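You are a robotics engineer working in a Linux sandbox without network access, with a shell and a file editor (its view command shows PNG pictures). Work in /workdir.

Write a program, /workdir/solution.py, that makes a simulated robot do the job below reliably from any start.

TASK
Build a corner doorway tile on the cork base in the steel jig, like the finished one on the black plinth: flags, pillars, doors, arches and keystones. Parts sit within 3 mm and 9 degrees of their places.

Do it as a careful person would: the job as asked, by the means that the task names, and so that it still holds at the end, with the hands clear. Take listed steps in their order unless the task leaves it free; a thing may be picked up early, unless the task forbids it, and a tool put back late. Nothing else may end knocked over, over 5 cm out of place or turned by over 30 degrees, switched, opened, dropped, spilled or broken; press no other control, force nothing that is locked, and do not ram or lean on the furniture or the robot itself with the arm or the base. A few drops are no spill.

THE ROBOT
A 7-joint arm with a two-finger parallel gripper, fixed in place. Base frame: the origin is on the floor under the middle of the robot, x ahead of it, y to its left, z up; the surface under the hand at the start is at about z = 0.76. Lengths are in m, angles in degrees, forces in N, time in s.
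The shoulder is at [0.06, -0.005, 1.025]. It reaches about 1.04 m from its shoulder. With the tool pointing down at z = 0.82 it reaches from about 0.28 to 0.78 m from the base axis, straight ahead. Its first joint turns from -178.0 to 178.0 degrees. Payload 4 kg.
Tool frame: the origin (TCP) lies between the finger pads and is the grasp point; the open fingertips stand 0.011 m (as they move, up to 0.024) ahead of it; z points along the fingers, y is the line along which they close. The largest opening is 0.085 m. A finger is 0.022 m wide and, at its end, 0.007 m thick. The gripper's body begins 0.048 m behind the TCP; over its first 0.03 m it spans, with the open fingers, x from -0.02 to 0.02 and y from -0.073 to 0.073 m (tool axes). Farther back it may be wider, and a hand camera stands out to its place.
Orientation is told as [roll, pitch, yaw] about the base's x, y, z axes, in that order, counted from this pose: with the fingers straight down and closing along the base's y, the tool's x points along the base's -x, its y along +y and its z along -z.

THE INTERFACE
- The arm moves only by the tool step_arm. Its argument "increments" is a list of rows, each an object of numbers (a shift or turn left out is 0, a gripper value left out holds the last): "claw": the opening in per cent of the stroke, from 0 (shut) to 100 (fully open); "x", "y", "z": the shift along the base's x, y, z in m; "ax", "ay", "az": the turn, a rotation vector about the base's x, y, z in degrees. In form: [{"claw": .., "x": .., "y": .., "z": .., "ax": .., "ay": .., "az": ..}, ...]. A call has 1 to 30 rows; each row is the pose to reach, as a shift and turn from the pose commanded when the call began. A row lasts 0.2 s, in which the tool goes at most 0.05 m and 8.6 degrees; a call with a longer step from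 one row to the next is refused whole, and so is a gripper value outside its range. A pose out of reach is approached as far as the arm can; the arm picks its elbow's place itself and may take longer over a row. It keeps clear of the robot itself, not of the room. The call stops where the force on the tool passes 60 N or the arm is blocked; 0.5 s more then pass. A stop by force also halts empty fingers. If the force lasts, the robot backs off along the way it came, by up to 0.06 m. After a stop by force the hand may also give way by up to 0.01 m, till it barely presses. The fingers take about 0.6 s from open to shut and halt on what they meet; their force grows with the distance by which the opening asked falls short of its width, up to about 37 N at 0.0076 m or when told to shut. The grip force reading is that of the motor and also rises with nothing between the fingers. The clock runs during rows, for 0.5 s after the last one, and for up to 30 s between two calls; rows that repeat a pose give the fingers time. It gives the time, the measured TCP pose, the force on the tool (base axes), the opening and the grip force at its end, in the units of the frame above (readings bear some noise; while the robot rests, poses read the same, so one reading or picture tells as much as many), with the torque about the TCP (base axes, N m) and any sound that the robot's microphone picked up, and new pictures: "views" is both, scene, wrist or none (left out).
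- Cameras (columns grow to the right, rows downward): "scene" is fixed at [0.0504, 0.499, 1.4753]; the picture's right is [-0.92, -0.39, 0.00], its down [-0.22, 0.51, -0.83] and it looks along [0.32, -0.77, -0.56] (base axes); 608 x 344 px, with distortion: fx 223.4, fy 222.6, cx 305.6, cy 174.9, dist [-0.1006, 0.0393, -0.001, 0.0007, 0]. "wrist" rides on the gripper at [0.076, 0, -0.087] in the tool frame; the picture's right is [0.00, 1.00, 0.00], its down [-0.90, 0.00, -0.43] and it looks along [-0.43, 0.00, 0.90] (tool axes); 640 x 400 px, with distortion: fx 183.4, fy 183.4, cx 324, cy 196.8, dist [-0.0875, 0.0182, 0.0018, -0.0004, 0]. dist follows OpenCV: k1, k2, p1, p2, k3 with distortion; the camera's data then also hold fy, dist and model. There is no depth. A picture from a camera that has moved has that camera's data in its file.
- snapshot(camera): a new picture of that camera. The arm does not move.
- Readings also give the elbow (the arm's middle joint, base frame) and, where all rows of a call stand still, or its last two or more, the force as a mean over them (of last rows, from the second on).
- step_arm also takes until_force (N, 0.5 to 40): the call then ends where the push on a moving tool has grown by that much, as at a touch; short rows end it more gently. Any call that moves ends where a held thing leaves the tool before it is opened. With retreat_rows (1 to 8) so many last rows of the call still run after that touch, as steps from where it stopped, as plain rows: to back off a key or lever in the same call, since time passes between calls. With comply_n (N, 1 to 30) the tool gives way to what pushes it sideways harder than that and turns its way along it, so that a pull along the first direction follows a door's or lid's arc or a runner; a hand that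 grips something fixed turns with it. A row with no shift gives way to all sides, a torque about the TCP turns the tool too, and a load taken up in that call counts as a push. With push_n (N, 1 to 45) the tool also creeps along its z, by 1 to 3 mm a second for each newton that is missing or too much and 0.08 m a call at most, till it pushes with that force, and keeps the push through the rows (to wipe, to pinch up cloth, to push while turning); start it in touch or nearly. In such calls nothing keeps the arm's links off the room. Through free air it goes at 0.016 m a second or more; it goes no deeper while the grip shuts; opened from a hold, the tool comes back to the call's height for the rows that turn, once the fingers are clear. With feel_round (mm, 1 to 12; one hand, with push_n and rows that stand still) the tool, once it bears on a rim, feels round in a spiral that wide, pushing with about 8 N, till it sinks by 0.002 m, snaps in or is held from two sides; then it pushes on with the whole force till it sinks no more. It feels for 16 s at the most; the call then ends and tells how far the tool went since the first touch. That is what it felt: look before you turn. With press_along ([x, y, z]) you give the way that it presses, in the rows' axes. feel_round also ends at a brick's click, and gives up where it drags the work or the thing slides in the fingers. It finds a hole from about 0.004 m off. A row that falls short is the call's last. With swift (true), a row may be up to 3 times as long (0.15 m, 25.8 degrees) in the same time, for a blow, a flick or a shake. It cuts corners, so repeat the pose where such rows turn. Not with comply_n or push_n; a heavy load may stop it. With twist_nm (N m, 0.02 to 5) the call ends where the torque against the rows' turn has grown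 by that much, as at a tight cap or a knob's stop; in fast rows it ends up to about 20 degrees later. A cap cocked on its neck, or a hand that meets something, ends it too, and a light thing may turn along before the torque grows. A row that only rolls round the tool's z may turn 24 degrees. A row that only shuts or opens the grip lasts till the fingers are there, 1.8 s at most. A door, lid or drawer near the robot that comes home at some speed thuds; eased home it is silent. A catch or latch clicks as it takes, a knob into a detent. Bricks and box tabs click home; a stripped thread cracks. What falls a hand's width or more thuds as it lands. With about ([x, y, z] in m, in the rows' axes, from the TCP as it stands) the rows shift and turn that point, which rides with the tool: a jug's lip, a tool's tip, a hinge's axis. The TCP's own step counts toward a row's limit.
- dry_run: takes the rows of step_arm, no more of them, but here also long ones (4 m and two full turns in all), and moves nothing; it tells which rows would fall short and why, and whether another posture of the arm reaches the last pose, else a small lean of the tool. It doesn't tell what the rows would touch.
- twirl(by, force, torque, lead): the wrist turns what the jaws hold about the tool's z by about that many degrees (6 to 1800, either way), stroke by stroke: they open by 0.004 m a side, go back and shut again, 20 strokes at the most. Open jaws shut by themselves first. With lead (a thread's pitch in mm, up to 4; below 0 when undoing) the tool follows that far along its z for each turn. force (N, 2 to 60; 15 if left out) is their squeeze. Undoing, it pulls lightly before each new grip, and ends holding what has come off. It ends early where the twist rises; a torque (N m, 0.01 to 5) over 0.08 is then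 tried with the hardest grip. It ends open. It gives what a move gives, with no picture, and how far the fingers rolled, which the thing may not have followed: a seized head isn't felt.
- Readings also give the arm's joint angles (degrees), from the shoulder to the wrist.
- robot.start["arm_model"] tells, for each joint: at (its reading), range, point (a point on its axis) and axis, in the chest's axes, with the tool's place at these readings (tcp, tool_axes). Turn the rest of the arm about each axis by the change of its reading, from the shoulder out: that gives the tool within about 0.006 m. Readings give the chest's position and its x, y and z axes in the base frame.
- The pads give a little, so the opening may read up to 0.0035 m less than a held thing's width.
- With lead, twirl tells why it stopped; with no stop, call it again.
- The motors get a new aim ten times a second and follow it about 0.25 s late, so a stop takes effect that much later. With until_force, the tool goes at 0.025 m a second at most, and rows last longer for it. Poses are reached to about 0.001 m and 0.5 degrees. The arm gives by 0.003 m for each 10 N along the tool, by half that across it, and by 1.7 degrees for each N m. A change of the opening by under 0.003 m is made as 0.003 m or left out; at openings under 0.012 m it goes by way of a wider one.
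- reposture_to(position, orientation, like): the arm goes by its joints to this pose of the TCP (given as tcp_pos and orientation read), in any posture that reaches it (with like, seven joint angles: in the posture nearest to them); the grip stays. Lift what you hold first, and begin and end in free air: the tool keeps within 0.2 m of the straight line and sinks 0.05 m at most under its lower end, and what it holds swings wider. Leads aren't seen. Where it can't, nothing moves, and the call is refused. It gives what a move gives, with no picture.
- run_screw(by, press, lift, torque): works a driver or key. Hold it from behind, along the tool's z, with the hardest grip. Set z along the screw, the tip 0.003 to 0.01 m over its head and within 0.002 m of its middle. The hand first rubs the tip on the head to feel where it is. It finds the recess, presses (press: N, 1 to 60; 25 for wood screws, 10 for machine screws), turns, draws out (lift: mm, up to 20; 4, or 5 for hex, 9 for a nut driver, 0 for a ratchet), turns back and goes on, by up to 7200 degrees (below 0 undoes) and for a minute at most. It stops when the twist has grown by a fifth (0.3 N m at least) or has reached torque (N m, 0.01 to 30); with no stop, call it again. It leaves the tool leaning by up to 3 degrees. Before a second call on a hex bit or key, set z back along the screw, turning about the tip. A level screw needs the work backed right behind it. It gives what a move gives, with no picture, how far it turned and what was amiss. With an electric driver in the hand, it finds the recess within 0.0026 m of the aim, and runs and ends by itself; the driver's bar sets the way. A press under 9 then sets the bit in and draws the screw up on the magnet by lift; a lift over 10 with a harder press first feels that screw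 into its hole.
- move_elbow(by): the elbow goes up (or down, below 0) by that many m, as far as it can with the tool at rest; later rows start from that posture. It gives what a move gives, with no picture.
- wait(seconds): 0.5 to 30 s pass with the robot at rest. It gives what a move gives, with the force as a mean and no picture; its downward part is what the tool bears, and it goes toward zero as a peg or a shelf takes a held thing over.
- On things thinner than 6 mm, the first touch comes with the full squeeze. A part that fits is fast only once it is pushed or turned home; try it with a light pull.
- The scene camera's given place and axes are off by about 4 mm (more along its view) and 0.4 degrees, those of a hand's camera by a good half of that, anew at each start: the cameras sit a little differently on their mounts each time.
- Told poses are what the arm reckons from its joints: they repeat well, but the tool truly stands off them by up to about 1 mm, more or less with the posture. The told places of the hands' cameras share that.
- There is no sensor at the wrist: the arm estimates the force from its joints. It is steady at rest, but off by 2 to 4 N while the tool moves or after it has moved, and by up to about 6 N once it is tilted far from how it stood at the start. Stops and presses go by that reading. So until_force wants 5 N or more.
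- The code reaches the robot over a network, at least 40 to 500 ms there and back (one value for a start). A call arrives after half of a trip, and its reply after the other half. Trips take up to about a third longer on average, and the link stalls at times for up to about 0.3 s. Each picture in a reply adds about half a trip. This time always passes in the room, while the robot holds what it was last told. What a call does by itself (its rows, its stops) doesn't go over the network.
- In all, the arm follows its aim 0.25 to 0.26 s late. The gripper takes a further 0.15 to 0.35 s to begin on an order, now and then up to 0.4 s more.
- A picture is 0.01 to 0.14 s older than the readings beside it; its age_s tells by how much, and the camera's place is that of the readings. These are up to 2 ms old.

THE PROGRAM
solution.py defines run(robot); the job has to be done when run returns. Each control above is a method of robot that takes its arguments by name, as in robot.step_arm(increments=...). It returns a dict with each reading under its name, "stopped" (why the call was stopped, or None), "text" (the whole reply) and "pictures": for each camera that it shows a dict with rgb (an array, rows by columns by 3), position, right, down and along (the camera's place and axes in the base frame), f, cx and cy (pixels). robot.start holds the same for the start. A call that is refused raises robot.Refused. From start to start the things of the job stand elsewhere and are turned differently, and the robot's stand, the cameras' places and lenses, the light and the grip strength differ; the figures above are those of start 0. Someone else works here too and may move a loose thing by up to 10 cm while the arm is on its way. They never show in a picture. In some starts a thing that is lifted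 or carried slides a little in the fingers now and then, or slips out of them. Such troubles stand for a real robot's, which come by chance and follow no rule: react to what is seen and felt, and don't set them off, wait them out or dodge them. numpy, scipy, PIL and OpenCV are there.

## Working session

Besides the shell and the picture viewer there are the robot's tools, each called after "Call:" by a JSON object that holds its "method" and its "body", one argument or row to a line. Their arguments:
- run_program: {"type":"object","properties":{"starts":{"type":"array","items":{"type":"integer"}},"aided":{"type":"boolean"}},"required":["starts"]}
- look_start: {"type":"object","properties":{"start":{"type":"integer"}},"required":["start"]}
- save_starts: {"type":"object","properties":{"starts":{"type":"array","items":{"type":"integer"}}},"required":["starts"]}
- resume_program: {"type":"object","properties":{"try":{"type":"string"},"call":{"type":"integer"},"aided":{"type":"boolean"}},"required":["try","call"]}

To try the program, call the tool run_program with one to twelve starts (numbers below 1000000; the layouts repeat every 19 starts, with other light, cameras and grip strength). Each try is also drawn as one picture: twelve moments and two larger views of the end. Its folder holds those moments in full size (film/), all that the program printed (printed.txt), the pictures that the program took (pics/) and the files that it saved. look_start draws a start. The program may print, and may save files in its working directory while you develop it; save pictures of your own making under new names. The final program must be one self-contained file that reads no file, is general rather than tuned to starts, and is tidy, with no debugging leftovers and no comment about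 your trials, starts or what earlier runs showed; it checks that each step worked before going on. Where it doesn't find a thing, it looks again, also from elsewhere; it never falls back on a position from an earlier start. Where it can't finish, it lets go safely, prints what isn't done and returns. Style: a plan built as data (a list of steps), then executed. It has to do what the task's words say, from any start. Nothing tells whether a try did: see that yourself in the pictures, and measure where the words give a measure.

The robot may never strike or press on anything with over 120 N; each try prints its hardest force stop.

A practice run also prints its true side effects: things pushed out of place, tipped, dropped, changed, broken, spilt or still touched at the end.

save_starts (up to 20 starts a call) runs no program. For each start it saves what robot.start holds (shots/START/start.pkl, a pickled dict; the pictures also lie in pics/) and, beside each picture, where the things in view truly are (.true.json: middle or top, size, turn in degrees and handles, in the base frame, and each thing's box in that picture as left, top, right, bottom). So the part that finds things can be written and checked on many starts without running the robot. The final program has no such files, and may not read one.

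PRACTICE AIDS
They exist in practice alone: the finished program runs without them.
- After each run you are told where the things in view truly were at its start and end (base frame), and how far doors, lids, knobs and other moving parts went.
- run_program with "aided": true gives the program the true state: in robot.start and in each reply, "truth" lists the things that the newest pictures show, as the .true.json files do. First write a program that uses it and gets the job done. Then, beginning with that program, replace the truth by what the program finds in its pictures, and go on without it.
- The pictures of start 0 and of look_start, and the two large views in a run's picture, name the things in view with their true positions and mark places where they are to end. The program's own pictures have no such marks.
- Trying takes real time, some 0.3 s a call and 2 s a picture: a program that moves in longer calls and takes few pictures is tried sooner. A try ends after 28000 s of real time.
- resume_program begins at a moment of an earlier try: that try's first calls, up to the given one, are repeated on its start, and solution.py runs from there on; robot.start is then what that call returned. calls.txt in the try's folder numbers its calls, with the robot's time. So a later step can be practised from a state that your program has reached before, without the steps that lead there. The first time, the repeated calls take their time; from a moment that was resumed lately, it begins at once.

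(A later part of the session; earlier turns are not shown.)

```bash
cd /workdir; cat src/h_job.py; cut -c1-160 src/y_patterns.py | head -20; cut -c1-160 src/y_patterns.py | tail -30
```

```text
# ---------------------------------------------------------------- doing the job

# (turn of the hand, TCP offset along and across, TCP height above the table) for the views of the jig
CALIBRATION_VIEWS = [(45, -10, 0, 140), (135, -10, 0, 140), (90, -76, 60, 190), (-90, -76, 60, 190),
                     (-135, -10, 0, 140), (-45, -10, 0, 140), (0, -76, 0, 140)]
# (camera's place in the jig's frame, TCP height above the table) for the views of the bench
SURVEY_VIEWS = ([(x, -100, 165) for x in range(-270, 381, 130)] + [(x, 90, 165) for x in range(380, -271, -130)]
                + [(-190, 0, 260), (60, 0, 260), (310, 0, 260)])


class Job:
    def __init__(self, robot):
        self.arm, self.bench, self.frame = Arm(robot), None, None
        self.held = self.grasp = self.imprint = None
        self.failed, self.stocked = [], False

    # ---- looking

    def locate_jig(self):
        arm, first = self.arm, heading(self.arm.pose.p - SHOULDER)
        for swing in (0, -40, 40, -80, 80):
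            bearing = np.clip(first + swing, -160, 160)
            arm.reposture(Pose(at_height(SHOULDER + rz(bearing) @ X * 450, TABLE + 290), facing(bearing)))
            found = find_jig(arm.look())
            if found.quality > 0.3:
                arm.move(arm.over(found.body.centre, heading(found.body.centre - SHOULDER), TABLE + 220))
                picture = arm.look()
                found = find_jig(picture)
                if found.quality > 0.5:
                    return found.body, picture
        raise Stuck('the jig is not in sight')

    def measure_jig(self):
        """Find the jig, calibrate the camera on it, and tell by the pegs which way it faces."""
        jig, picture = self.locate_jig()
        pictures, bearing = [picture], heading(jig.centre - SHOULDER)
        for roll, along, across, height in CALIBRATION_VIEWS:
            pose = Pose(at_height(jig.centre + rz(bearing + roll) @ [along, across, 0], TABLE + height), facing(bearing + roll))
            self.arm.move(within_reach(pose))
            pictures.append(self.arm.look())
        jig = calibrate(self.arm.camera, jig, pictures)
        turned = [jig.at(jig.pose @ level_pose(0, 0, 0, yaw)) for yaw in (0, 90, 180, 270)]
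        jig = max((refine(body, pictures, [], ON_TABLE, (), 1.0) for body in turned), key=merit).body
        return calibrate(self.arm.camera, jig, pictures), pictures

    def look_from(self, point, bearing, distance, height):
        eye, wrist = point + distance * rz(bearing) @ X, posture(self.arm.pose)[6]
        poses = [Pose(at_height(eye - facing(yaw) @ self.arm.camera.mount.p, height), facing(yaw)) for yaw in bearing + np.arange(-90, 91, 45)]
        self.glide(within_reach(min(poses, key=lambda pose: min(strain(pose), 5 + abs(posture(pose)[6]) / 50) + abs(posture(pose)[6] - wrist) / 200)), 85)
        return self.arm.look()

    def look_round(self, point):
        outward = heading(point - SHOULDER)
        return [self.look_from(point, outward + bearing, 65, point[2] + 80) for bearing in (-135, -45, 45, 135)]

    def rise_to_overview(self):
        pose = self.arm.over(self.frame.p, heading(self.frame.R[:, 1]), TABLE + 220)
        self.glide(pose, 85)
        if abs(self.arm.joints[2]) > 20:
            self.arm.reposture(self.arm.pose)

    def sweep(self):
        self.rise_to_overview()
        pictures = []
        for x, y, height in SURVEY_VIEWS:
            self.arm.move(self.arm.over(self.frame.apply(np.array([x, y, 0])), heading(self.frame.R[:, 1]), TABLE + height))
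            pictures.append(self.arm.look())
        return pictures

    def survey(self):
        """Look the whole bench over, and find every part that is not yet in its place."""
        pictures = []
        if self.bench is None:
            jig, pictures = self.measure_jig()
            self.bench, self.frame = Bench(jig), jig.pose
        bench, sweep = self.bench, self.sweep()
        pictures += sweep
        if bench.chart is None:
            bench.chart = Chart(self.frame.p, pictures)
        else:
            self.relocate_jig(pictures)
            bench.review(pictures)
        if self.stocked:
            self.find_strays(pictures)
        else:
            self.find_stock(pictures)
            bench.chart.first_views, bench.chart.first_known = sweep, bench.bodies()
        bench.chart.carve(pictures, bench.bodies())

    def find_stock(self, pictures):
        bench = self.bench
        for body in bench.take_stock(pictures)[:20]:
            if body.kind in bench.missing() and bench.is_free(body.centre):
                close = self.look_round(body.centre)
                bench.admit(bench.upright_at(body.centre, 16, lambda size: True, close))
                bench.find_doors(close)
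        self.stocked = not bench.missing()

    def find_strays(self, pictures):
        """Look for missing parts wherever something new shows, on the table first and then on the jig."""
        bench = self.bench
        bench.find_doors(pictures)
        if not bench.missing():
            return
        places = bench.chart.suspects(pictures, bench.bodies())
        bench.chart.carve(pictures, bench.bodies())
        for place in places:
            if bench.missing() and bench.is_free(place):
                finds = [found for found in bench.lying_at(place, pictures) if is_sure(found, -0.1)]
                if not finds:
                    close = self.look_round(place)
                    finds = bench.lying_at(place, close) + bench.tumbled_at(place, close)
                bench.admit(found for found in finds if not bench.chart.is_old(found))
                bench.find_doors(pictures)

    def relocate_jig(self, pictures):
        bench = self.bench
        bench.jig = lying('jig', bench.jig.pose.R, bench.jig.centre)
        try:
            bench.refit_jig(nearest_views(pictures, bench.jig.centre), freedom=ON_TABLE)
        except Surprise:
            guesses = [lying('jig', rz(yaw) @ bench.jig.pose.R, bench.jig.centre) for yaw in range(-40, 41, 8)]
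            guess, _ = match(guesses, shifts_within(120, 4), nearest_views(pictures, bench.jig.centre), [], 4.0)[0]
            bench.jig = refine(guess, nearest_views(pictures, guess.centre), [], ON_TABLE, (5, 4, 3, 2), 2.0).body
            bench.refit_jig(nearest_views(pictures, guess.centre), freedom=ON_TABLE)

    # ---- moving

    def glide(self, goal, opening):
        """Take the empty hand to a pose, or as low over it as is safe."""
        start = self.arm.pose
        if self.bench.chart is None:
            return self.arm.move(goal, opening=opening)
        terrain = Terrain(self.bench.chart, self.bench.bodies(), 6)
        points = np.vstack([hand_points(round(width)) for width in (opening, self.arm.opening)])
        way = terrain.passage(start, goal, np.array([start.p, goal.p]), points, 12)
        way = [within_reach(pose) for pose in way]
        if length(way[0].p - start.p) > 1:
            self.arm.move(way[0], pace=20)
        self.arm.move(*way[3:-1:3], way[-1], opening=opening)

    def carry(self, goal, margin=12):
        """Bring what is held over a pose of the tool, low over the table and round what stands on it."""
        start, terrain = self.arm.pose, Terrain(self.bench.chart, self.bench.bodies(), 4)
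        points = np.vstack([hand_points(round(self.grasp.width)), self.held.pose.apply(self.held.shape.skin[::5])])
        radius = max(np.linalg.norm((self.held.corners @ pose.R.T)[:, :2], axis=1).max() for pose in (start, goal)) + 8
        level = Pose(at_height(goal.p, min(goal.p[2], start.p[2])), goal.R)
        for track in (terrain.route(start.p, goal.p, radius), np.array([start.p, goal.p])):
            way = terrain.passage(Pose(at_height(start.p, level.p[2]), start.R), level, track, points, margin)
            if strain(*way) < math.inf:
                break
        self.arm.move(*way[:-1:3], way[-1], pace=20)
        self.check_grip()

    # ---- handling parts

    def check_grip(self):
        if abs(self.arm.opening - self.grasp.width) > 3.2:
            raise Surprise(f'the {self.held.kind} is not in the fingers as it should be')

    def take(self, part, grasp):
        arm, bench = self.arm, self.bench
        tool = part.pose @ grasp.tool
        inward = way_in(tool)
        above = part.corners[:, 2].max() + 12 - tool.apply(hand_points(round(grasp.opening)))[:, 2].min()
        ready = tool.shifted(above / inward[2] * inward)
        overhead = ready.shifted((part.centre - (ready @ arm.camera.mount).p) * FLAT + 10 * UP)
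        aside = 60 * unit(tool.R[:, 1] * FLAT)
        pictures = []
        for pose in (overhead.shifted(aside), overhead.shifted(-aside), ready):
            self.glide(within_reach(pose), grasp.opening)
            pictures.append(arm.look())
        found = bench.reconsider(part, pictures)
        if not is_sure(found, 0.15):
            raise Surprise(f'the {part.kind} is not where it was')
        bench.replace(part, found.body)
        if found.body.kind != part.kind or length(found.body.centre - part.centre) > 4 or length(turn_between(part.pose.R, found.body.pose.R)) > 8:
            return False
        part, tool = found.body, found.body.pose @ grasp.tool
        self.failed.append(tool)
        arm.settle(tool.shifted((above - 6) / inward[2] * inward))
        if arm.move(tool, pace=5, guard=7):
            if length(arm.pose.p - tool.p) > 2.5:
                raise Surprise(f'the fingers met something at the {part.kind}')
            arm.rise(0.7)
        arm.grip(0)
        hold = arm.pose.inverse() @ part.pose
        R = aligning(hold.R @ grasp.tool.R[:, 1], Y) @ hold.R
        self.grasp, self.held = grasp, part.at(Pose(hold.apply(part.shape.centre) * [1, 0, 1] - R @ part.shape.centre, R))
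        try:
            self.check_grip()
        except Surprise:
            self.release()
            raise
        self.imprint = Imprint(arm.look(), self.in_hand())
        self.failed.pop()
        bench.replace(part)
        return True

    def in_hand(self):
        return self.held.at(self.arm.pose @ self.held.pose)

    def measure_hold(self, picture):
        """See how the part sits between the pads, where it can slide and pivot."""
        self.check_grip()
        part, (x, y, z), others = self.in_hand(), self.arm.pose.R.T, self.bench.bodies()
        pivot = self.arm.pose.p + z * (tip_ahead(self.grasp.width) - (3 if part.kind in FLAGS else 10))
        patterned = part.kind not in ('door', 'keystone')
        moved, likeness = self.imprint.follow(picture, part, pivot) if patterned else (part, 0.0)
        if likeness < 0.7:
            freedom = np.array([np.r_[z, 0, 0, 0], np.r_[np.cross(y, part.centre - pivot), y]]).T
            guesses = [part.at(part.pose.twisted(np.r_[0, 0, 0, angle * y], pivot)) for angle in np.radians(range(-32, 33, 4))]
            still = refine(part, [picture], others, freedom, (), 0.5)
            found = max(refine(part, [picture], others, freedom, (2, 1.5, 1, 0.5, 0, 0), 0.5),
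                        identify(guesses, np.outer(np.arange(-6, 24), z), [picture], others, freedom, 3), key=merit)
            moved = found.body if found.quality > still.quality + 0.12 else part
            if patterned:
                followed, likeness = self.imprint.follow(picture, moved, pivot)
                moved = followed if likeness > 0.55 else moved
        self.held = part.at(self.arm.pose.inverse() @ moved.pose)

    def release(self):
        arm, part = self.arm, self.in_hand()
        arm.grip(min(self.grasp.opening, max(self.grasp.width, arm.opening) + 8))
        self.held = None
        depth = part.corners[:, 2].max() - arm.pose.apply(hand_points(round(arm.opening)))[:, 2].min()
        arm.move(arm.pose.shifted(-way_in(arm.pose) * (max(depth, 0) + 12)), pace=10)

    def insert(self, step):
        """Lower the held part onto its seat, feeling it in where it catches; False if it has to be taken anew."""
        arm, bench = self.arm, self.bench
        self.carry(bench.seat(step).pose @ self.held.pose.inverse())
        for spiral in (1.5, 2.0, None):
            picture = arm.look()
            bench.refit_jig([picture], [self.in_hand()])
            self.measure_hold(picture)
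            part, seat = self.in_hand(), bench.seat(step)
            goal, off = seat.pose @ self.held.pose.inverse(), part.centre - seat.centre
            if off[2] < step.drop + 0.7 and length(off[:2]) < 2.5 and part.tilt < 8:
                self.release()
                return True
            if spiral is None or angle_between(goal.R[:, 2], -UP) > 8 or length(goal.p - (seat.pose @ self.grasp.tool).p) > 9:
                break
            if spiral > 1.5:
                arm.rise(5)
            arm.settle(goal.shifted((self.in_hand().centre - seat.centre)[2] * UP))
            arm.move(arm.pose.shifted((goal.p[2] - 2.5 - arm.pose.p[2]) * UP), pace=5, guard=6)
            self.check_grip()
            if arm.pose.p[2] - goal.p[2] > step.drop:
                arm.feel_in(spiral)
        arm.rise(10)
        return False

    def free_spot(self, held, grasp, up, near, terrain, step=None):
        """Where to put a held part down with a side up, so that there is room to take it again."""
        chart, bench = self.bench.chart, self.bench
        room, edge = (chart.CELL * ndimage.distance_transform_edt(mask)[::8, ::8] for mask in (terrain.heights <= TABLE, chart.table))
        places = chart.places(*np.indices(chart.table.shape)[:, ::8, ::8])
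        out, way = (np.linalg.norm((places - point)[..., :2], axis=-1) for point in (SHOULDER, near))
        way = way + np.linalg.norm((places - bench.jig.centre)[..., :2], axis=-1)
        cost = way / 10 + np.maximum(0, 75 - room) + np.maximum(0, 100 - edge) + np.maximum(0, np.abs(out - 520) - 90)
        cost[(room < held.shape.radius + 8) | (edge < 50)] = np.inf
        for index in np.argsort(cost, axis=None)[:min(60, np.isfinite(cost).sum())]:
            parts = resting(held.kind, places.reshape(-1, 3)[index], [up], 30)
            tools = [part.pose @ held.pose.inverse() for part in parts]
            costs = [strain(tool, tool.shifted(60 * UP)) + abs(posture(tool)[6]) / 400 for tool in tools]
            for k in np.argsort(costs)[:np.isfinite(costs).sum()]:
                if terrain.admits(tools[k].shifted(2 * UP), grasp) and (
                        step is None or up[2] < 1 or seating_grasp(parts[k], step, bench.seat(step), bench.jig.centre, terrain, 7, [])):
                    return parts[k]
        return None

    def set_down(self, target, blind=False):
        arm = self.arm
        self.carry(target.pose @ self.held.pose.inverse(), 40 if blind else 12)
        if not blind:
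            self.measure_hold(arm.look())
        goal = target.pose @ self.held.pose.inverse()
        arm.move(Pose(at_height(goal.p, max(arm.pose.p[2], goal.p[2] + 8)), goal.R), pace=20)
        arm.move(goal.shifted(-(15 if blind else 2.5) * UP), pace=5, guard=5)
        self.check_grip()
        self.release()
        self.bench.loose.append(target)

    def put_aside(self, step=None):
        """Put the held part down on a clear spot, as nearly as can be the way up that it is."""
        part, terrain = self.in_hand(), Terrain(self.bench.chart, self.bench.bodies(), 4)
        for up in sorted(part.shape.rests, key=lambda up: -up @ part.pose.R[2])[:3]:
            target = self.free_spot(self.held, self.grasp, up, part.centre, terrain, step)
            if target is not None:
                return self.set_down(target, blind=step is None)
        self.arm.move(self.arm.pose.shifted((TABLE - part.corners[:, 2].min()) * UP), pace=5, guard=5)
        self.release()

    def let_go(self):
        """Free the hand and raise it."""
        if self.held is not None and self.arm.opening > 2.5:
            self.grasp = self.grasp._replace(width=self.arm.opening)
            self.put_aside()
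        self.held = None
        self.arm.rise(max(1, TABLE + 130 - self.arm.pose.p[2]))

    def choose(self, step):
        """A part for a step, its grasp, and where it has to be put down first if it can't go straight in."""
        bench, seat = self.bench, self.bench.seat(step)
        parts = sorted((body for body in bench.loose if body.kind == step.kind), key=lambda body: length(body.centre - bench.jig.centre))
        if not parts:
            raise Surprise(f'no {step.kind} is in sight')
        for part, (slack, margin, leeway) in itertools.product(parts, ((7, 4, 12), (4, 2, 24), (2.5, 0, 36))):
            terrain = Terrain(bench.chart, bench.bodies(but=part), margin, leeway)
            direct = part.tilt < 0.1 and seating_grasp(part, step, seat, bench.jig.centre, terrain, slack, self.failed)
            if direct:
                return part, *direct, None
            ground, tries = Terrain(bench.chart, bench.bodies(but=part), 4), 0
            for grasp, up in turning_grasps(part, slack):
                tool = part.pose @ grasp.tool
                if strain(tool, tool.shifted(60 * UP)) < 2 and is_new(tool, self.failed) and terrain.admits(tool, grasp):
                    target = self.free_spot(part.at(grasp.tool.inverse()), grasp, up, part.centre, ground, step)
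                    if target is not None:
                        return part, part, grasp, target
                    tries += 1
                    if tries == 10:
                        break
        raise Stuck(f'the {step.kind} lies where the fingers cannot take it')

    def press(self, step):
        """Push a part that hangs above its seat home with the shut fingers."""
        seat = self.bench.seat(step)
        spot = seat.pose.apply(np.array([*PRESS_POINTS.get(step.kind, (0, 0)), seat.shape.high[2]]))
        tool = min((Pose(spot + tip_ahead(0) * UP, seat.pose.R @ facing(yaw)) for yaw in (0, 180)), key=strain)
        self.glide(tool.shifted(20 * UP), 0)
        self.arm.move(tool.shifted(-3 * UP), pace=5, guard=12)
        self.arm.rise(20)

    def confirm(self, step):
        """See that the part sits in its place, and that nothing else has moved."""
        bench, seat = self.bench, self.bench.seat(step)
        bench.built.append(step)
        for presses_left in (2, 1, 0):
            views = [self.look_from(seat.centre, heading(bench.jig.pose.R[:, 0]) + bearing, 70, seat.centre[2] + 70) for bearing in (-90, 0)]
            bench.refit_jig(views)
            found, off, askew = bench.misplacement(step, views)
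            rise = (found.body.centre - bench.seat(step).centre)[2]
            if not (presses_left and is_sure(found, 0.3) and off < 6 and rise > 1.3):
                break
            self.press(step)
        if not is_sure(found, 0.3) or off > 2.6 or askew > 8:
            bench.built.remove(step)
            raise Surprise(f'the {step.name} does not sit right')
        self.failed.clear()
        self.rise_to_overview()
        picture = self.arm.look()
        if not all(bench.is_seen(body, picture) for body in bench.loose):
            raise Surprise('a loose part has moved')

    def attempt(self, step):
        known, part, grasp, target = self.choose(step)
        self.bench.replace(known, part)
        if not self.take(part, grasp):
            return
        if target is not None:
            self.set_down(target)
        elif self.insert(step):
            self.confirm(step)
        else:
            self.put_aside(step)

    def left_to_do(self):
        return [step for step in PLAN if self.bench is None or step not in self.bench.built]

    def build(self):
        attempts, unsure = Counter(), True
        while self.left_to_do():
            step = self.left_to_do()[0]
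            attempts[step] += 1
            if attempts[step] > 16:
                raise Stuck(f'the {step.name} failed again and again')
            try:
                if unsure:
                    self.let_go()
                    self.survey()
                    unsure = False
                else:
                    self.attempt(step)
            except (Surprise, self.arm.robot.Refused) as what:
                print(f'{step.name}: {what}')
                unsure = True


def run(robot):
    job = Job(robot)
    try:
        job.build()
    except Stuck as why:
        print(f'Stopped: {why}.')
    for _ in range(3):
        try:
            job.let_go()
            break
        except (Surprise, robot.Refused) as what:
            print(f'Letting go: {what}')
    undone = [step.name for step in job.left_to_do()]
    print('Not done: ' + ', '.join(undone) if undone else 'The tile is built.')


# ---------------------------------------------------------------- the look of the parts
# The stones, joints and planks of each part: one palette index for each point of its skin, packed.

PATTERNED = ('plain flag', 'holed flag', 'pillar', 'jamb', 'door', 'arch')
PALETTE = np.float32([
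    (0.37, 0.05), (0.54, 0.13), (0.54, 0.06), (0.60, 0.15), (0.66, 0.18), (0.67, 0.12), (0.74, 0.09), (0.82, 0.18),
    (0.88, 0.11), (1.04, 0.12), (1.22, 0.15), (1.39, 0.18), (1.55, 0.20), (1.71, 0.22), (1.77, 0.46), (1.89, 0.26),
    (2.10, 0.26), (2.46, 0.38), (0.73, 0.43), (1.10, 0.82), (1.28, 0.46), (1.36, 1.11), (1.69, 1.31), (2.19, 1.82)])
PATTERNS = """
LRx4!F+o`-Q&|EjRuups^I!mf|No?5E`3|=-M)AOZ*OLY-v9yh0Yjy{K6Hn9=<mMV_g$b3JdW&S15F0Bt7h02z0VIN-OBBoYbQoSsY$h?LQ<~n=*4)^Y<rD4
Z?W#%&%4`=Iw~4#*VnzWblzuEUE8kp;mI#9nY*3ibm;UNVhBMI3Pue*2_TS-Q%EpK)JRiQ^z~2FKmtu7LJDY9^&3zSq=?ZNCW4F=O%iB9BMGVt`yu#Q=EH~>
_{;hE+oY&DOz@_w!$<@YvInOu6D&d?R=t@PLOS%GamcCcKj{el;nx<*eeXV9$oipU(JxLdD6i)lj*e$~^MdTlHqGt|t_FRi34J6lg;%lsQV@hVd**1?Smx~X
xY(ilc|JE|98b%Br$2u{%;DeC{!+i7X0%G)2Pjxwbv7#-jc;bilMd9BU`}F2c$W}>UOb2L&RHw1e)SO%!!a>`w$<7!GPX?Hod-y92#kuMHZ_tRHr>>|46>ET
N(u)r-ahrr-9YW5r%MdOD8|CFHYO;u?Fcy^pTBdH<N0-!P*>0Ds=c45`3(quvRT1eSx~TriyliXLOj7+Zdorz2!=6btqUby#)u-whDe3pi=x=ZQrMErRk3Qq
ZpMZSd9uIAs=^hrDNaaP1`$--7GfW)W1~u}FqOs@$+Hd&t}x`wakY>`WU8|H$}n%=n|PgG$1ct#ob$WOe*Nbf^$s}f@1#iP@Y`}kdiwd+*?0E`iClQP+~clI
HxYnTMj9uFm%?gRu}G>|!lRrAERoQ;><BuX9^=*TQz;NVh-c{tZ9hj$GyPv`=wLC+Kngwfq0kCX@p>pV?;!=4WguoX9Q2z1d400zw2zQVI5eeZtZKTTff=p+
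Y&PGytf9n#G8tnTN#W$>sLh|jJTw#+93Y`dScI`2z#qUL_n;!zsOThizo1;rQSt2O<vs)1)%y42Yu(do>936bA?G>Kpp2AUkXrdDU8|cOQlikloSV2hSNFaB
`RE@&_k9lmF`|BedNtlVX$+uQa%g+px?X0Es?5p^&|p@+TnievX-<nqois_-*e*z0j6oDMQ6yg!8)Ry-Nc(65RlKZ)C{XB6Iw9rqhWzNwdpTWp4+wH;Hg3gg
g)Zl^-K;q82-FH7K&~hmf~a($bVn5A2+-{a*HlMg?<6uw;E&~I0~Uu(iIBp4>30-6R`q)twsEuAJEN{>#8GfR%k++hXEUw56_imFQ%!{eFqklpZFFckJE5_!
TVn*&1i+#Z8pGcX)AP+fZDP)!snQx9_3ILwhYIS_<RlArc!44UL!{9SAhoIIMmsmC6*Dpx=^k^R>g;?&#(YCop>b6d2@6h$P-OVn5@~>ksa_Vs6*txNGI2z*
LulCWifen?l~O8=pm~)1{O{M?-^aI+*ynrYh_LS2I|BLv6tk}wdm#fsSZuOQnOpk91Ekj;16}xro$WX^4v@|kQGy&!y2FBoT8S!qVJm{85(vn!1Kv>>v*G4l
MMtaG)0ynch4t&v*yprF%qfVfgGDliVo?(|MQg~S$m2~GPR84<CTig;vj=V=@vlg0Iirb1XG)TcDdo9TZCEju<id$Wt_UgY%d2YFw+Kaa5f+8TNS#aRS5gf4
Tu?+AaKPSfeEg-_TibwK&LbKkI-%W$DyA%r56v@-nrFNd1k`3*Yi8zapyopmSbJ!OOLWIC<u6a~u8|Iybmm1-6XF9S#F#_QTBfRsY6_|-BC<MDKMow;ZPQZI
jr`uTzqXebYmP1~t(i)zVpXYC1!WH}h$5zh_ZkP$D2j;GUtKN*E6>^Q;t}so1T79v8Bs+AmHzuO5Ee*GK(EBkH|O?61i@$W?B?b*ki({vBu_VvS~6}JYfw<?
IA^0Xm7)@45FnAIOjVf|jwD>+wZr+lfdW^CSTvouIr?umf@hpATuvh`nkd9&r|B^r<GziGVVEXb?nXWfDkqXzS2&_8>Wfm04xR!U9P0Q9J4NrPq~~bQxh3T<
PzqZ{N-(U72SSnw7BM3z#x-6}TlG%4qSmr)K?`=Ly>XI_gr&#KciYZ0-97y#or5PUJWa^sAT$YKPgEH!3Us?r4{6hz`=%$p>E_9)J78(qNQf*C8kti4Ne)Cf
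?<@hb!rjc72Ejoh5GWTVi9-k#r80EN5fD&OL15_fAtw?%q=iWdN~HiBLIJ5=N)1GzlA)4oHKb_~$v}ugB&3Ta$cwzqA*(MI<6Bj+5=O{Vm^(L(RTOVBQf(qq
^MxqX((5vbi?)}#{N6>vK_+Two!NiGHn1-w{bh=}3LvT!maIgtyOSRt(#JW`T$7*ogL8wnXKa2RDk?)Y({r%_yG^_R`Jn$l+=pjI7?>X<{wOSxHU$cWh<ph3
`NQsfg!ax~f!B#O%8M2DB;;$tWlTkr8V1p1{|@H=f;#PRL_(TPpR)|W)VxB)gzk~KBw@n_e<A2g2i)Rvs@VkM6UjRsODVlPps+Dn%T*Ovk6hiFZek(EZbrg#
`ExpKh9w%ssK(jGNrJe#Tr^@bSh`&Cn&IYQfhfZCVT%B8u|!2tF-le*k{HiTcguFbsngf5BTu_l|JbiNI~{OOh*ML<yL07Y8KLudkqzR7O{IUWNSxu~rKQwN
WD0~2#E|_m2gjRnDs+Zg1cex&j^%-@Cb9)UtOxw06o#Y}+7T#2Bv8%qM94#&El{W%K#7t7bdb3D)~p*PgasI?3Tb2hySm3Mr5i_xWlN4`7b-uj%XqsW6|`2J
-o9+f(4lM=I%_w4!M4K+Hg`%ja?Je{*_&wjreNM=F)>&bylODkWK6A!0nuP}Y>WK~Ht|5z?~*F=`{Y?FeypF5NORqRN}`2_uBK&W+{|%hzJIqannw)=!p1NY
ktW}}#fY36Lu^cEPpDzH86NCByJgL02+72`CfzS*APJa`qa_U`|AXZx?lB93S)5<rm;ahj$mk*J6Wcx2YUdX5@k0pGA^isPokjdIIo@|TuDF72(X3b<H)8)1
s>CZ)L}dB$hA_|(Z)Z~mE;p-24>@uOEK?Duy_NEaow?AMP|FKkaeA{%hF~@o)=CV80vkZafFq$)_`YNNOao+DAEk7ovmP9vgi)gdzYx!Is_L#ar2uiSc<NXh
KYn1XEdESPeJF}o^Ze`bbdJc8K#~G9)B#29>)jFB$^HF)AL@SBf?u?Ga+O?A^m@)aaqGFR=4N=U(_H>DjrckG@&}rOg-QQD@IRaPn<pB@&^RX<U(wzM>{24C
ED1m37ccJ&IMDu6`<=O#NK4lp!?8xokDS*f=Xo;A;~NV=TVgm|aNMc^(4HLf&4>fEw6O7<K*x;mXN-lP4}zkxK|*{XN=!y=nn^W)ERsZy?<iCjLbNJW@d@Xj
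_|ygSk{*i0Sm)_6*;--RF>JQWMYyF~Y78;6EKF!G1Lw0Xu&8R&tZf8b%q9W{8Nz?~yOJrwgn$uBu&4
"""


def paint_parts():
    colours = PALETTE[np.frombuffer(bz2.decompress(base64.b85decode(''.join(PATTERNS.split()))), np.uint8)]
    ends = np.cumsum([len(SHAPES[kind].skin) for kind in PATTERNED])
    for kind, own in zip(PATTERNED, np.split(colours, ends)):
        SHAPES[kind].paint(own)


paint_parts()
```

```bash
cd /workdir; cat dev/harness.py dev/fake.py dev/rep.py dev/ed.py dev/build.sh dev/resurvey.py
```

```text
# ======== dev harness
import pickle, time, traceback, os
cv2.setNumThreads(1)
np.set_printoptions(precision=1, suppress=True, linewidth=200)
KIND={'holed floor flag':'holed flag','plain floor flag':'plain flag','corner pillar':'pillar','door jamb':'jamb','plank door':'door','stone arch':'arch','ochre keystone':'keystone','steel tile jig':'jig','slotted parts holder':'holder'}
LOG=[]; EV=[]; ST={'t':0,'n':0,'truth':None}; DIAG=[]
def say(*a): DIAG.append(f"[{ST['n']} {ST['t']:.0f}s] "+' '.join(map(str,a)))
_print=print
def print(*a): say('##',*a); _print(f"[{ST['n']}]",*[str(x)[:110] for x in a])
class Spy:
    def __init__(s,r): s.r=r; s.start=r.start; s.Refused=r.Refused; LOG.append(('start',{},r.start))
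    def __getattr__(s,name):
        def call(**kw):
            r=getattr(s.r,name)(**kw); ST['n']+=1; ST['t']=r.get('time_s',ST['t']); LOG.append((name,kw,r))
            if r.get('truth'): ST['truth']=r['truth']
            if r.get('sound'): say('sound',r['sound'])
            return r
        return call
def state(job):
    b=job.bench
    return dict(jig=tuple(b.jig.pose),loose=[(x.kind,tuple(x.pose)) for x in b.loose],built=[PLAN.index(s) for s in b.built],
                held=job.held and (job.held.kind,tuple(job.held.pose)),cam=(job.arm.camera.error,job.arm.camera.blur),n=ST['n']) if b else None
def vs_truth(body):
    c=[t for t in ST['truth'] or [] if KIND.get(t['name'])==body.kind]
    if not c: return ''
    t=min(c,key=lambda t:length(np.array(t['centre'])*1000-body.centre))
    return f"truth d {np.array(t['centre'])*1000-body.centre} yaw {wrap(t['yaw']-heading(body.pose.R[:,0])):.1f} tilt {t['tilt']}"
def wrapm(cls,name,after):
    f=getattr(cls,name)
    def g(self,*a,**k):
        t0=time.process_time(); r=f(self,*a,**k); after(self,r,time.process_time()-t0,*a,**k); return r
    setattr(cls,name,g)
LAST={}
_fit=fit
def fit(*a):
    LAST['fit']=r=_fit(*a); return r
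def jf(job,body): return job.bench.jig.pose.inverse().apply(body.centre).round()
JOB=[]
def a_survey(job,r,dt):
    say('survey',f'{dt:.0f}s cpu','missing',job.bench.missing(),'built',len(job.bench.built),'cam',job.arm.camera.error*[1,1,1,57,57,57],f'{job.arm.camera.blur:.2f}',[(b.kind[:3],*map(int,jf(job,b)),round(b.tilt)) for b in job.bench.loose if b.tilt>.1]); EV.append(('survey',state(job)))
wrapm(Job,'survey',a_survey)
wrapm(Job,'choose',lambda job,r,dt,step: say('==',step.name,f'{dt:.1f}s','at',jf(job,r[1]),f'r {length((r[1].centre-SHOULDER)[:2]):.0f}','up',r[1].pose.R[2],'slack',r[2].slack,'direct' if r[3] is None else f"turn: close {r[2].tool.R[:,1]} slants {angle_between((r[1].pose@r[2].tool).R[:,2],-UP):.0f} {angle_between((r[3].pose@r[2].tool).R[:,2],-UP):.0f} -> up {r[3].pose.R[2]} at {jf(job,r[3])}"))
wrapm(Bench,'reconsider',lambda b,r,dt,body,views: ST.get('taking') and (say('  examine',f'q {r.quality:.2f} moved',r.body.centre-body.centre,f'{length(turn_between(body.pose.R,r.body.pose.R)):.1f}',vs_truth(r.body)),EV.append(('examine',state(JOB[0]),(r.body.kind,tuple(r.body.pose))))))
wrapm(Job,'take',lambda job,r,dt,part,grasp: r and say('  took',f'w {job.arm.opening:.1f}','hold-nominal',job.held.centre-grasp.tool.inverse().apply(part.shape.centre)))
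_take=Job.take
def take(job,*a):
    ST['taking']=1
    try:
        r=_take(job,*a)
        if r: EV.append(('took',state(job)))
        return r
    finally: ST['taking']=0
Job.take=take
wrapm(Imprint,'follow',lambda im,r,dt,picture,part,pivot: LAST.setdefault('like',[]).append(round(r[1],2)))
wrapm(Chart,'suspects',lambda c,r,dt,*a: say('  suspects',*[JOB[0].bench.jig.pose.inverse().apply(p).round() for p in r]))
wrapm(Job,'press',lambda job,r,dt,step: say('  PRESS'))
wrapm(Job,'insert',lambda job,r,dt,step: r or print('regrasp',step.name))
LIMIT={'real':1500,'surveys':7}
_sv=Job.survey
def survey(job):
    ST['surveys']=ST.get('surveys',0)+1
    if ST['surveys']>LIMIT['surveys'] or time.time()-ST['t0']>LIMIT['real']: raise Stuck('DEV LIMIT')
    _sv(job)
Job.survey=survey
_rj=Bench.refit_jig
def refit_jig(b,*a,**k):
    j=b.jig
    try: _rj(b,*a,**k)
    finally: say('  jig',f"q {LAST['fit'].quality:.2f}",b.jig.pose.p-j.pose.p,f'{turn_between(j.pose.R,b.jig.pose.R)[2]:.1f} z {b.jig.pose.p[2]-TABLE:.1f}')
Bench.refit_jig=refit_jig
_mh=Job.measure_hold
def measure_hold(job,p):
    h=job.held; st=state(job); LAST['like']=[]
    try: _mh(job,p)
    finally:
        step=job.left_to_do()[0]
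        say('  hold',f"like {LAST['like']}",(job.held.pose.p-h.pose.p)[[0,2]],f'{turn_between(h.pose.R,job.held.pose.R)[1]:.1f}','to seat',job.in_hand().centre-job.bench.seat(step).centre,vs_truth(job.in_hand())); EV.append(('hold',st,state(job)))
Job.measure_hold=measure_hold
_fi=Arm.feel_in
def feel_in(arm,w):
    p,t=arm.pose.p,ST['t']; job=JOB[0]; d=job.in_hand().centre-job.bench.seat(job.left_to_do()[0]).centre; _fi(arm,w); say('  FEEL',w,'from',d,'went',arm.pose.R.T@(arm.pose.p-p),f"{ST['t']-t:.0f}s")
Arm.feel_in=feel_in
wrapm(Bench,'misplacement',lambda b,r,dt,step,views: (say('  sits',step.name,f'q {r[0].quality:.2f}',b.jig.pose.R.T@(r[0].body.centre-b.seat(step).centre),f'{r[2]:.1f}',vs_truth(b.seat(step)) if len(views)==2 else ''),EV.append(('sits',state(JOB[0]),PLAN.index(step),len(views)))))
_id=identify
def identify(guesses,*a,**k):
    r=_id(guesses,*a,**k)
    if len(guesses)>16 and r.quality>.25 and ST['surveys']>1: say('    id',r.body.kind,f'q {r.quality:.2f} g {r.gain:.0f}',jf(JOB[0],r.body),r.body.pose.R[2])
    return r
_init=Job.__init__
def init(job,robot): JOB[:]=[job]; _init(job,robot)
Job.__init__=init
_run=run
def run(robot):
    ST['t0']=t0=time.time(); say(os.getcwd(),list(robot.start))
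    try: _run(Spy(robot))
    except Exception: _print(traceback.format_exc()[-1500:]); say(traceback.format_exc())
    finally:
        _print(f"calls {ST['n']} sim {ST['t']:.0f}s real {time.time()-t0:.0f}s cpu {time.process_time():.0f}s feels {sum('FEEL' in d for d in DIAG)}")
        if not os.environ.get('REPLAY'):
            pickle.dump((LOG,EV),open('log.pkl','wb')); open('diag.txt','w').write('\n'.join(DIAG)+'\n')
"""A kinematic stand-in for the robot, for finding logic errors.  fake.py RUN [drop calls...]"""
import sys,os,glob,pickle
os.environ['REPLAY']='1'
for f in sorted(glob.glob('/workdir/src/*.py'))+['/workdir/dev/harness.py']: exec(compile(open(f).read(),f,'exec'))
_a=np.radians(25.5)
MOUNT=Pose(np.array([76.,0,-87]),np.column_stack([[0,1,0],[-np.cos(_a),0,-np.sin(_a)],[-np.sin(_a),0,np.cos(_a)]]))
K=np.array([[183.4,0,324],[0,183.4,196.8],[0,0,1]]); DIST=[-0.0875,0.0182,0.0018,-0.0004,0]
uv=np.stack(np.meshgrid(np.arange(640),np.arange(400)),-1).reshape(-1,1,2).astype(np.float32)
RAYS=cv2.undistortPointsIter(uv,K,np.array(DIST),None,None,(3,50,1e-6)).reshape(400,640,2)
class Fake:
    class Refused(Exception): pass
    def __init__(s,log,drops,seed=0):
        T={(t['name'],tuple(t['centre'])):t for l in log for t in l['truth']}.values(); s.B=[]; s.drops=drops; s.rng=np.random.default_rng(seed)
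        for t in T:
            k=KIND.get(t['name'])
            if k is None:
                if 'size' not in t: continue
                a,b,c=np.array(t['size'])*500; k=t['name']; PIECES['holder'],old=[box((-a,a),(-b,b),(0,2*c),(1.6,.6))],PIECES['holder']; SHAPES[k]=Shape('holder'); PIECES['holder']=old
            s.B.append(Body(k,level_pose(t['centre'][0]*1000,t['centre'][1]*1000,t['foot_top_z'][0]*1000,t['yaw'])))
        s.jig=[b for b in s.B if b.kind=='jig'][0]; s.held=None; s.w=85; s.t=0; s.grips=0
        az=heading(s.jig.centre-SHOULDER)+25; s.pose=Pose(at_height(SHOULDER+rz(az)@X*420,1060),facing(az+100)); s.start=s.reply(pic=True)
    def reply(s,stopped=None,pic=False):
        r=dict(stopped=stopped,time_s=s.t,tcp_pos=(s.pose.p/1000).tolist(),orientation=Rotation.from_matrix(s.pose.R@DOWN).as_euler('xyz',degrees=True).tolist(),grip_width=s.w/1000); r['joint angles']=posture(s.pose).tolist()
        if pic:
            eye=s.pose@MOUNT; c=Crop.__new__(Crop); c.frame=eye; c.focal=200; c.half=480; c.slopes=np.arange(-480,481,dtype=np.float32)/200
            c.rays=np.stack(np.broadcast_arrays(c.slopes,c.slopes[:,None],np.float32(1)),-1); size=(961,961)
            B=[b for b in s.B+([s.held.at(s.pose@s.held.pose)] if s.held else []) if eye.inverse().apply(b.corners)[:,2].min()>5]
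            d=c.rays@eye.R.T; g=s.jig.pose.inverse().apply(eye.p+d*((TABLE-eye.p[2])/np.minimum(d[...,2:],-1e-3)))
            col=np.where(((g[...,1]>-200)&(g[...,1]<380)&(g[...,0]>-480))[...,None],np.float32(MAT),np.float32((1.1,.5)))
            im=c.draw(Layer(np.zeros(size,np.float32),col,np.zeros(size,int)),B).colour
            im=cv2.remap(blur(im,.7),np.float32(RAYS*200+480),None,cv2.INTER_LINEAR)
            rgb=np.dstack([im[...,0]+im[...,1]/2,im[...,0],im[...,0]-im[...,1]/2])*[70,76,88]+s.rng.normal(0,1.5,(400,640,3))
            r['pictures']={'wrist':dict(rgb=np.clip(rgb,0,255).astype(np.uint8),position=eye.p/1000,right=eye.R[:,0],down=eye.R[:,1],along=eye.R[:,2],f=183.4,fy=183.4,cx=324,cy=196.8,dist=DIST)}
        return r
    def snapshot(s,camera): return s.reply(pic=True)
    def reposture_to(s,position,orientation,like):
        s.pose=Pose(np.array(position)*1000,Rotation.from_euler('xyz',orientation,degrees=True).as_matrix()@DOWN); return s.reply()
    def floor(s,b):
        for st in PLAN:
            seat=s.jig.pose@level_pose(*st.place,st.yaw)
            if st.kind==b.kind and length((seat.p-b.pose.p)[:2])<3 and abs(seat.p[2]-b.pose.p[2])<10: return seat.p[2]
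        return TABLE
    def step_arm(s,increments,until_force=None,**kw):
        assert 1<=len(increments)<=30; p0=s.pose
        for r in increments:
            new=Pose(p0.p+[r.get(k,0)*1000 for k in 'xyz'],turn([r.get(k,0) for k in('ax','ay','az')])@p0.R); s.t+=.2
            assert length(new.p-s.pose.p)<=50 and length(turn_between(s.pose.R,new.R))<=8.6
            q=posture(new)
            if not(3<q[3]<145 and abs(q[5])<117 and abs(q[6])<175): say('LIMIT',q)
            down=new.p[2]<s.pose.p[2]; s.pose=new
            pts=s.pose.apply(hand_points(round(s.w)))
            if s.held: pts=np.vstack([pts,(s.pose@s.held.pose).apply(s.held.shape.skin[::9])])
            for b in s.B:
                m=pts[np.linalg.norm(pts-b.centre,axis=1)<b.shape.radius]
                if len(m) and not until_force and b.shape.outside_by(b.pose.inverse().apply(m)).min()<-1 and b.kind!='jig' and not (s.held and b.kind=='holder'): say('HIT',b.kind,s.pose.p)
            if s.held:
                b=s.held.at(s.pose@s.held.pose); gap=b.corners[:,2].min()-s.floor(b)
                if gap<0 and down: s.pose=s.pose.shifted(-gap*UP); return s.reply('the force on the tool changed')
                if s.grips in s.drops and gap>11:
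                    s.drops.remove(s.grips); s.held=None; s.w=0
                    for _ in range(200):
                        n=lying(b.kind,rz(s.rng.uniform(0,360))@aligning(b.shape.rests[s.rng.integers(1,len(b.shape.rests))],UP),b.centre+s.rng.normal(0,40,3))
                        if all(o.shape.outside_by(o.pose.inverse().apply(n.pose.apply(n.shape.skin[::9]))).min()>2 for o in s.B) and s.jig.pose.inverse().apply(n.centre)[1]>-170: break
                    s.B.append(n); say('DROPPED',n.kind,s.jig.pose.inverse().apply(n.centre),n.pose.R[2]); return s.reply('the held thing left the tool')
            if 'claw' in r:
                w=r['claw']*.85
                if s.held and w>s.w+1:
                    b=s.held.at(s.pose@s.held.pose); up=max(b.shape.rests,key=lambda u:u@b.pose.R[2]); n=lying(b.kind,aligning(b.pose.R@up,UP)@b.pose.R,b.centre)
                    s.B.append(n.at(n.pose.shifted((s.floor(b)-TABLE)*UP))); s.held=None
                elif not s.held and w<s.w:
                    for b in s.B:
                        if b.shape.rests[1:]:
                            h=s.pose.inverse()@b.pose; k=h.apply(b.shape.skin); k=k[(abs(k[:,0])<11)&(k[:,2]<tip_ahead(np.ptp(k[:,1])/2))&(k[:,2]>-20)]
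                            if len(k) and np.abs(k[:,1]).max()<s.w/2+.5 and np.ptp(k[:,1])>w:
                                w=np.ptp(k[:,1]); s.held=b.at(h.shifted(-Y*(k[:,1].max()+k[:,1].min())/2)); s.B.remove(b); s.grips+=1; break
                s.w=w
        return s.reply()
if __name__=='__main__':
    log=pickle.load(open(glob.glob(f'/workdir/runs/01[12]_start{sys.argv[1]}/log.pkl')[-1],'rb'))
    run(Fake(log,[int(x) for x in sys.argv[2:]],int(sys.argv[1]))); open(f'/tmp/fake{sys.argv[1]}.txt','w').write('\n'.join(DIAG)+'\n')
"""Load a harness log."""
import sys,os,glob,pickle,time
for f in sorted(glob.glob('/workdir/src/*.py')): exec(compile(open(f).read(),f,'exec'))
_l=open('/workdir/dev/lib.py').read(); exec(_l[_l.index('cv2.setNumThreads'):])
class Run:
    def __init__(s,name):
        s.log,s.ev=pickle.load(open(glob.glob(f'/workdir/runs/{name}/log.pkl')[0],'rb'))
        r=s.log[0][2]; s.cam=Camera(tool_of(r).inverse()@told_pose(r['pictures']['wrist']))
        st=[e[1] for e in s.ev if e[1]]
        if st: s.cam.error,s.cam.blur=st[0]['cam']
    def opening(s,n): return next(s.log[k][2]['grip_width'] for k in range(n,-1,-1) if 'grip_width' in s.log[k][2])*1000
    def pic(s,n): return Picture(s.log[n][2]['pictures']['wrist'],s.cam,s.opening(n))
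    def truth(s,n): return s.log[n][2].get('truth',[])
    def pics(s,a,b): return [k for k in range(a,min(b,len(s.log))) if 'wrist' in (s.log[k][2].get('pictures') or {})]
def bench_of(st):
    b=Bench(Body('jig',Pose(*st['jig']))); b.loose=[Body(k,Pose(*p)) for k,p in st['loose']]; b.built=[PLAN[k] for k in st['built']]; return b
def sub(p,a,b):
    p='/workdir/'+p; s=open(p).read(); assert s.count(a)==1,(p,a,s.count(a)); open(p,'w').write(s.replace(a,b))
def between(p,a,b,new):
    p='/workdir/'+p; s=open(p).read(); i=s.index(a); j=s.index(b,i) if b else len(s); open(p,'w').write(s[:i]+new+s[j:])
A,B,C,D,E,F,G,H=('src/'+n+'.py' for n in 'a_geometry b_shapes c_vision d_search e_arm f_grasps g_bench h_job'.split())
#!/bin/bash
# build.sh [extra dev files...]
cd /workdir; cat src/*.py "$@" > solution.py; python3 -c "import ast;ast.parse(open('solution.py').read())"; wc solution.py
"""resurvey.py RUN [k...]: replay the first survey and later ones from a harness log."""
exec(open('/workdir/dev/rep.py').read())
def sweep_of(R,first,end):
    c=[n for n in R.pics(0,end+1)]; P=lambda n:told_pose(R.log[n][2]['pictures']['wrist']).p
    for i in range(len(c)-15,-1,-1):
        if all(length(P(a)-P(b))<6 for a,b in zip(c[i:i+15],first)): return c[i:i+15],c[i+15:]
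def true_parts(R,ns):
    return {(KIND[t['name']],tuple(t['centre']),t['tilt']) for n in ns for t in R.truth(n) if t['name'] in KIND}
def report(f,T,b):
    t=min([t for t in T if t[0]==f.body.kind] or [('',(0,0,0),0)],key=lambda t:length(np.array(t[1])*1000-f.body.centre))
    return f"{f.body.kind} q {f.quality:.2f} at {b.jig.pose.inverse().apply(f.body.centre).round()} up {f.body.pose.R[2]} tilt {f.body.tilt:.0f}/{t[2]} err {length(np.array(t[1])*1000-f.body.centre):.1f}"
def start(R):
    S=[e[1] for e in R.ev if e[0]=='survey']; allp=R.pics(1,S[0]['n']+1)
    k=next(i for i in range(len(allp)) if i>=7 and abs(R.pic(allp[i]).tool.p[2]-925)<4); first=allp[k:k+15]
    pics=[R.pic(n) for n in allp[k-8:k+15]]; b=Bench(Body('jig',Pose(*S[0]['jig']))); b.chart=Chart(b.jig.pose.p,pics)
    return S,first,pics,b
if not globals().get('LIB'):
    R=Run(sys.argv[1]); S,first,pics,b=start(R); ks=[int(k) for k in sys.argv[2:]]
    if 0 in ks:
        T=true_parts(R,first); adm=b.admit
        def admit(fs):
            for f in sorted(fs,key=lambda f:-f.quality):
                if f.quality>.3 and b.is_free(f.body.centre): print('  ',report(f,T,b))
            adm(fs)
        b.admit=admit; t=time.time(); b.take_stock(pics); print('missing',b.missing(),time.time()-t)
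    chart=b.chart; b0=bench_of(S[0]); chart.first_views=[R.pic(n) for n in first]; chart.first_known=b0.bodies(); chart.carve(pics,b0.bodies())
    for k in ks:
        if k==0: continue
        ns,close=sweep_of(R,first,S[k]['n']); pics=[R.pic(n) for n in ns]; T=true_parts(R,ns)
        b=bench_of(S[k]); b.chart=chart; prev=bench_of(S[k-1])
        b.loose=[x for x in b.loose if any(o.kind==x.kind and length(o.centre-x.centre)<4 for o in prev.loose) and any(length(np.array(t[1])*1000-x.centre)<6 for t in T)]
        print('survey',k,'missing',b.missing(),[(t[0],b.jig.pose.inverse().apply(np.array(t[1])*1000).round(),t[2]) for t in T if t[0]!='jig' and all(length(np.array(t[1])*1000-x.centre)>4 for x in b.bodies())])
        t=time.time()
        for place in chart.suspects(pics,b.bodies()):
            print(' suspect',b.jig.pose.inverse().apply(place).round(),f'{time.time()-t:.0f}s')
            cl=[R.pic(n) for n in close]
            for f in b.lying_at(place,pics+cl)+(b.tumbled_at(place,pics+cl) if os.environ.get('TUMBLE') else []): print('    ',report(f,T,b))
```

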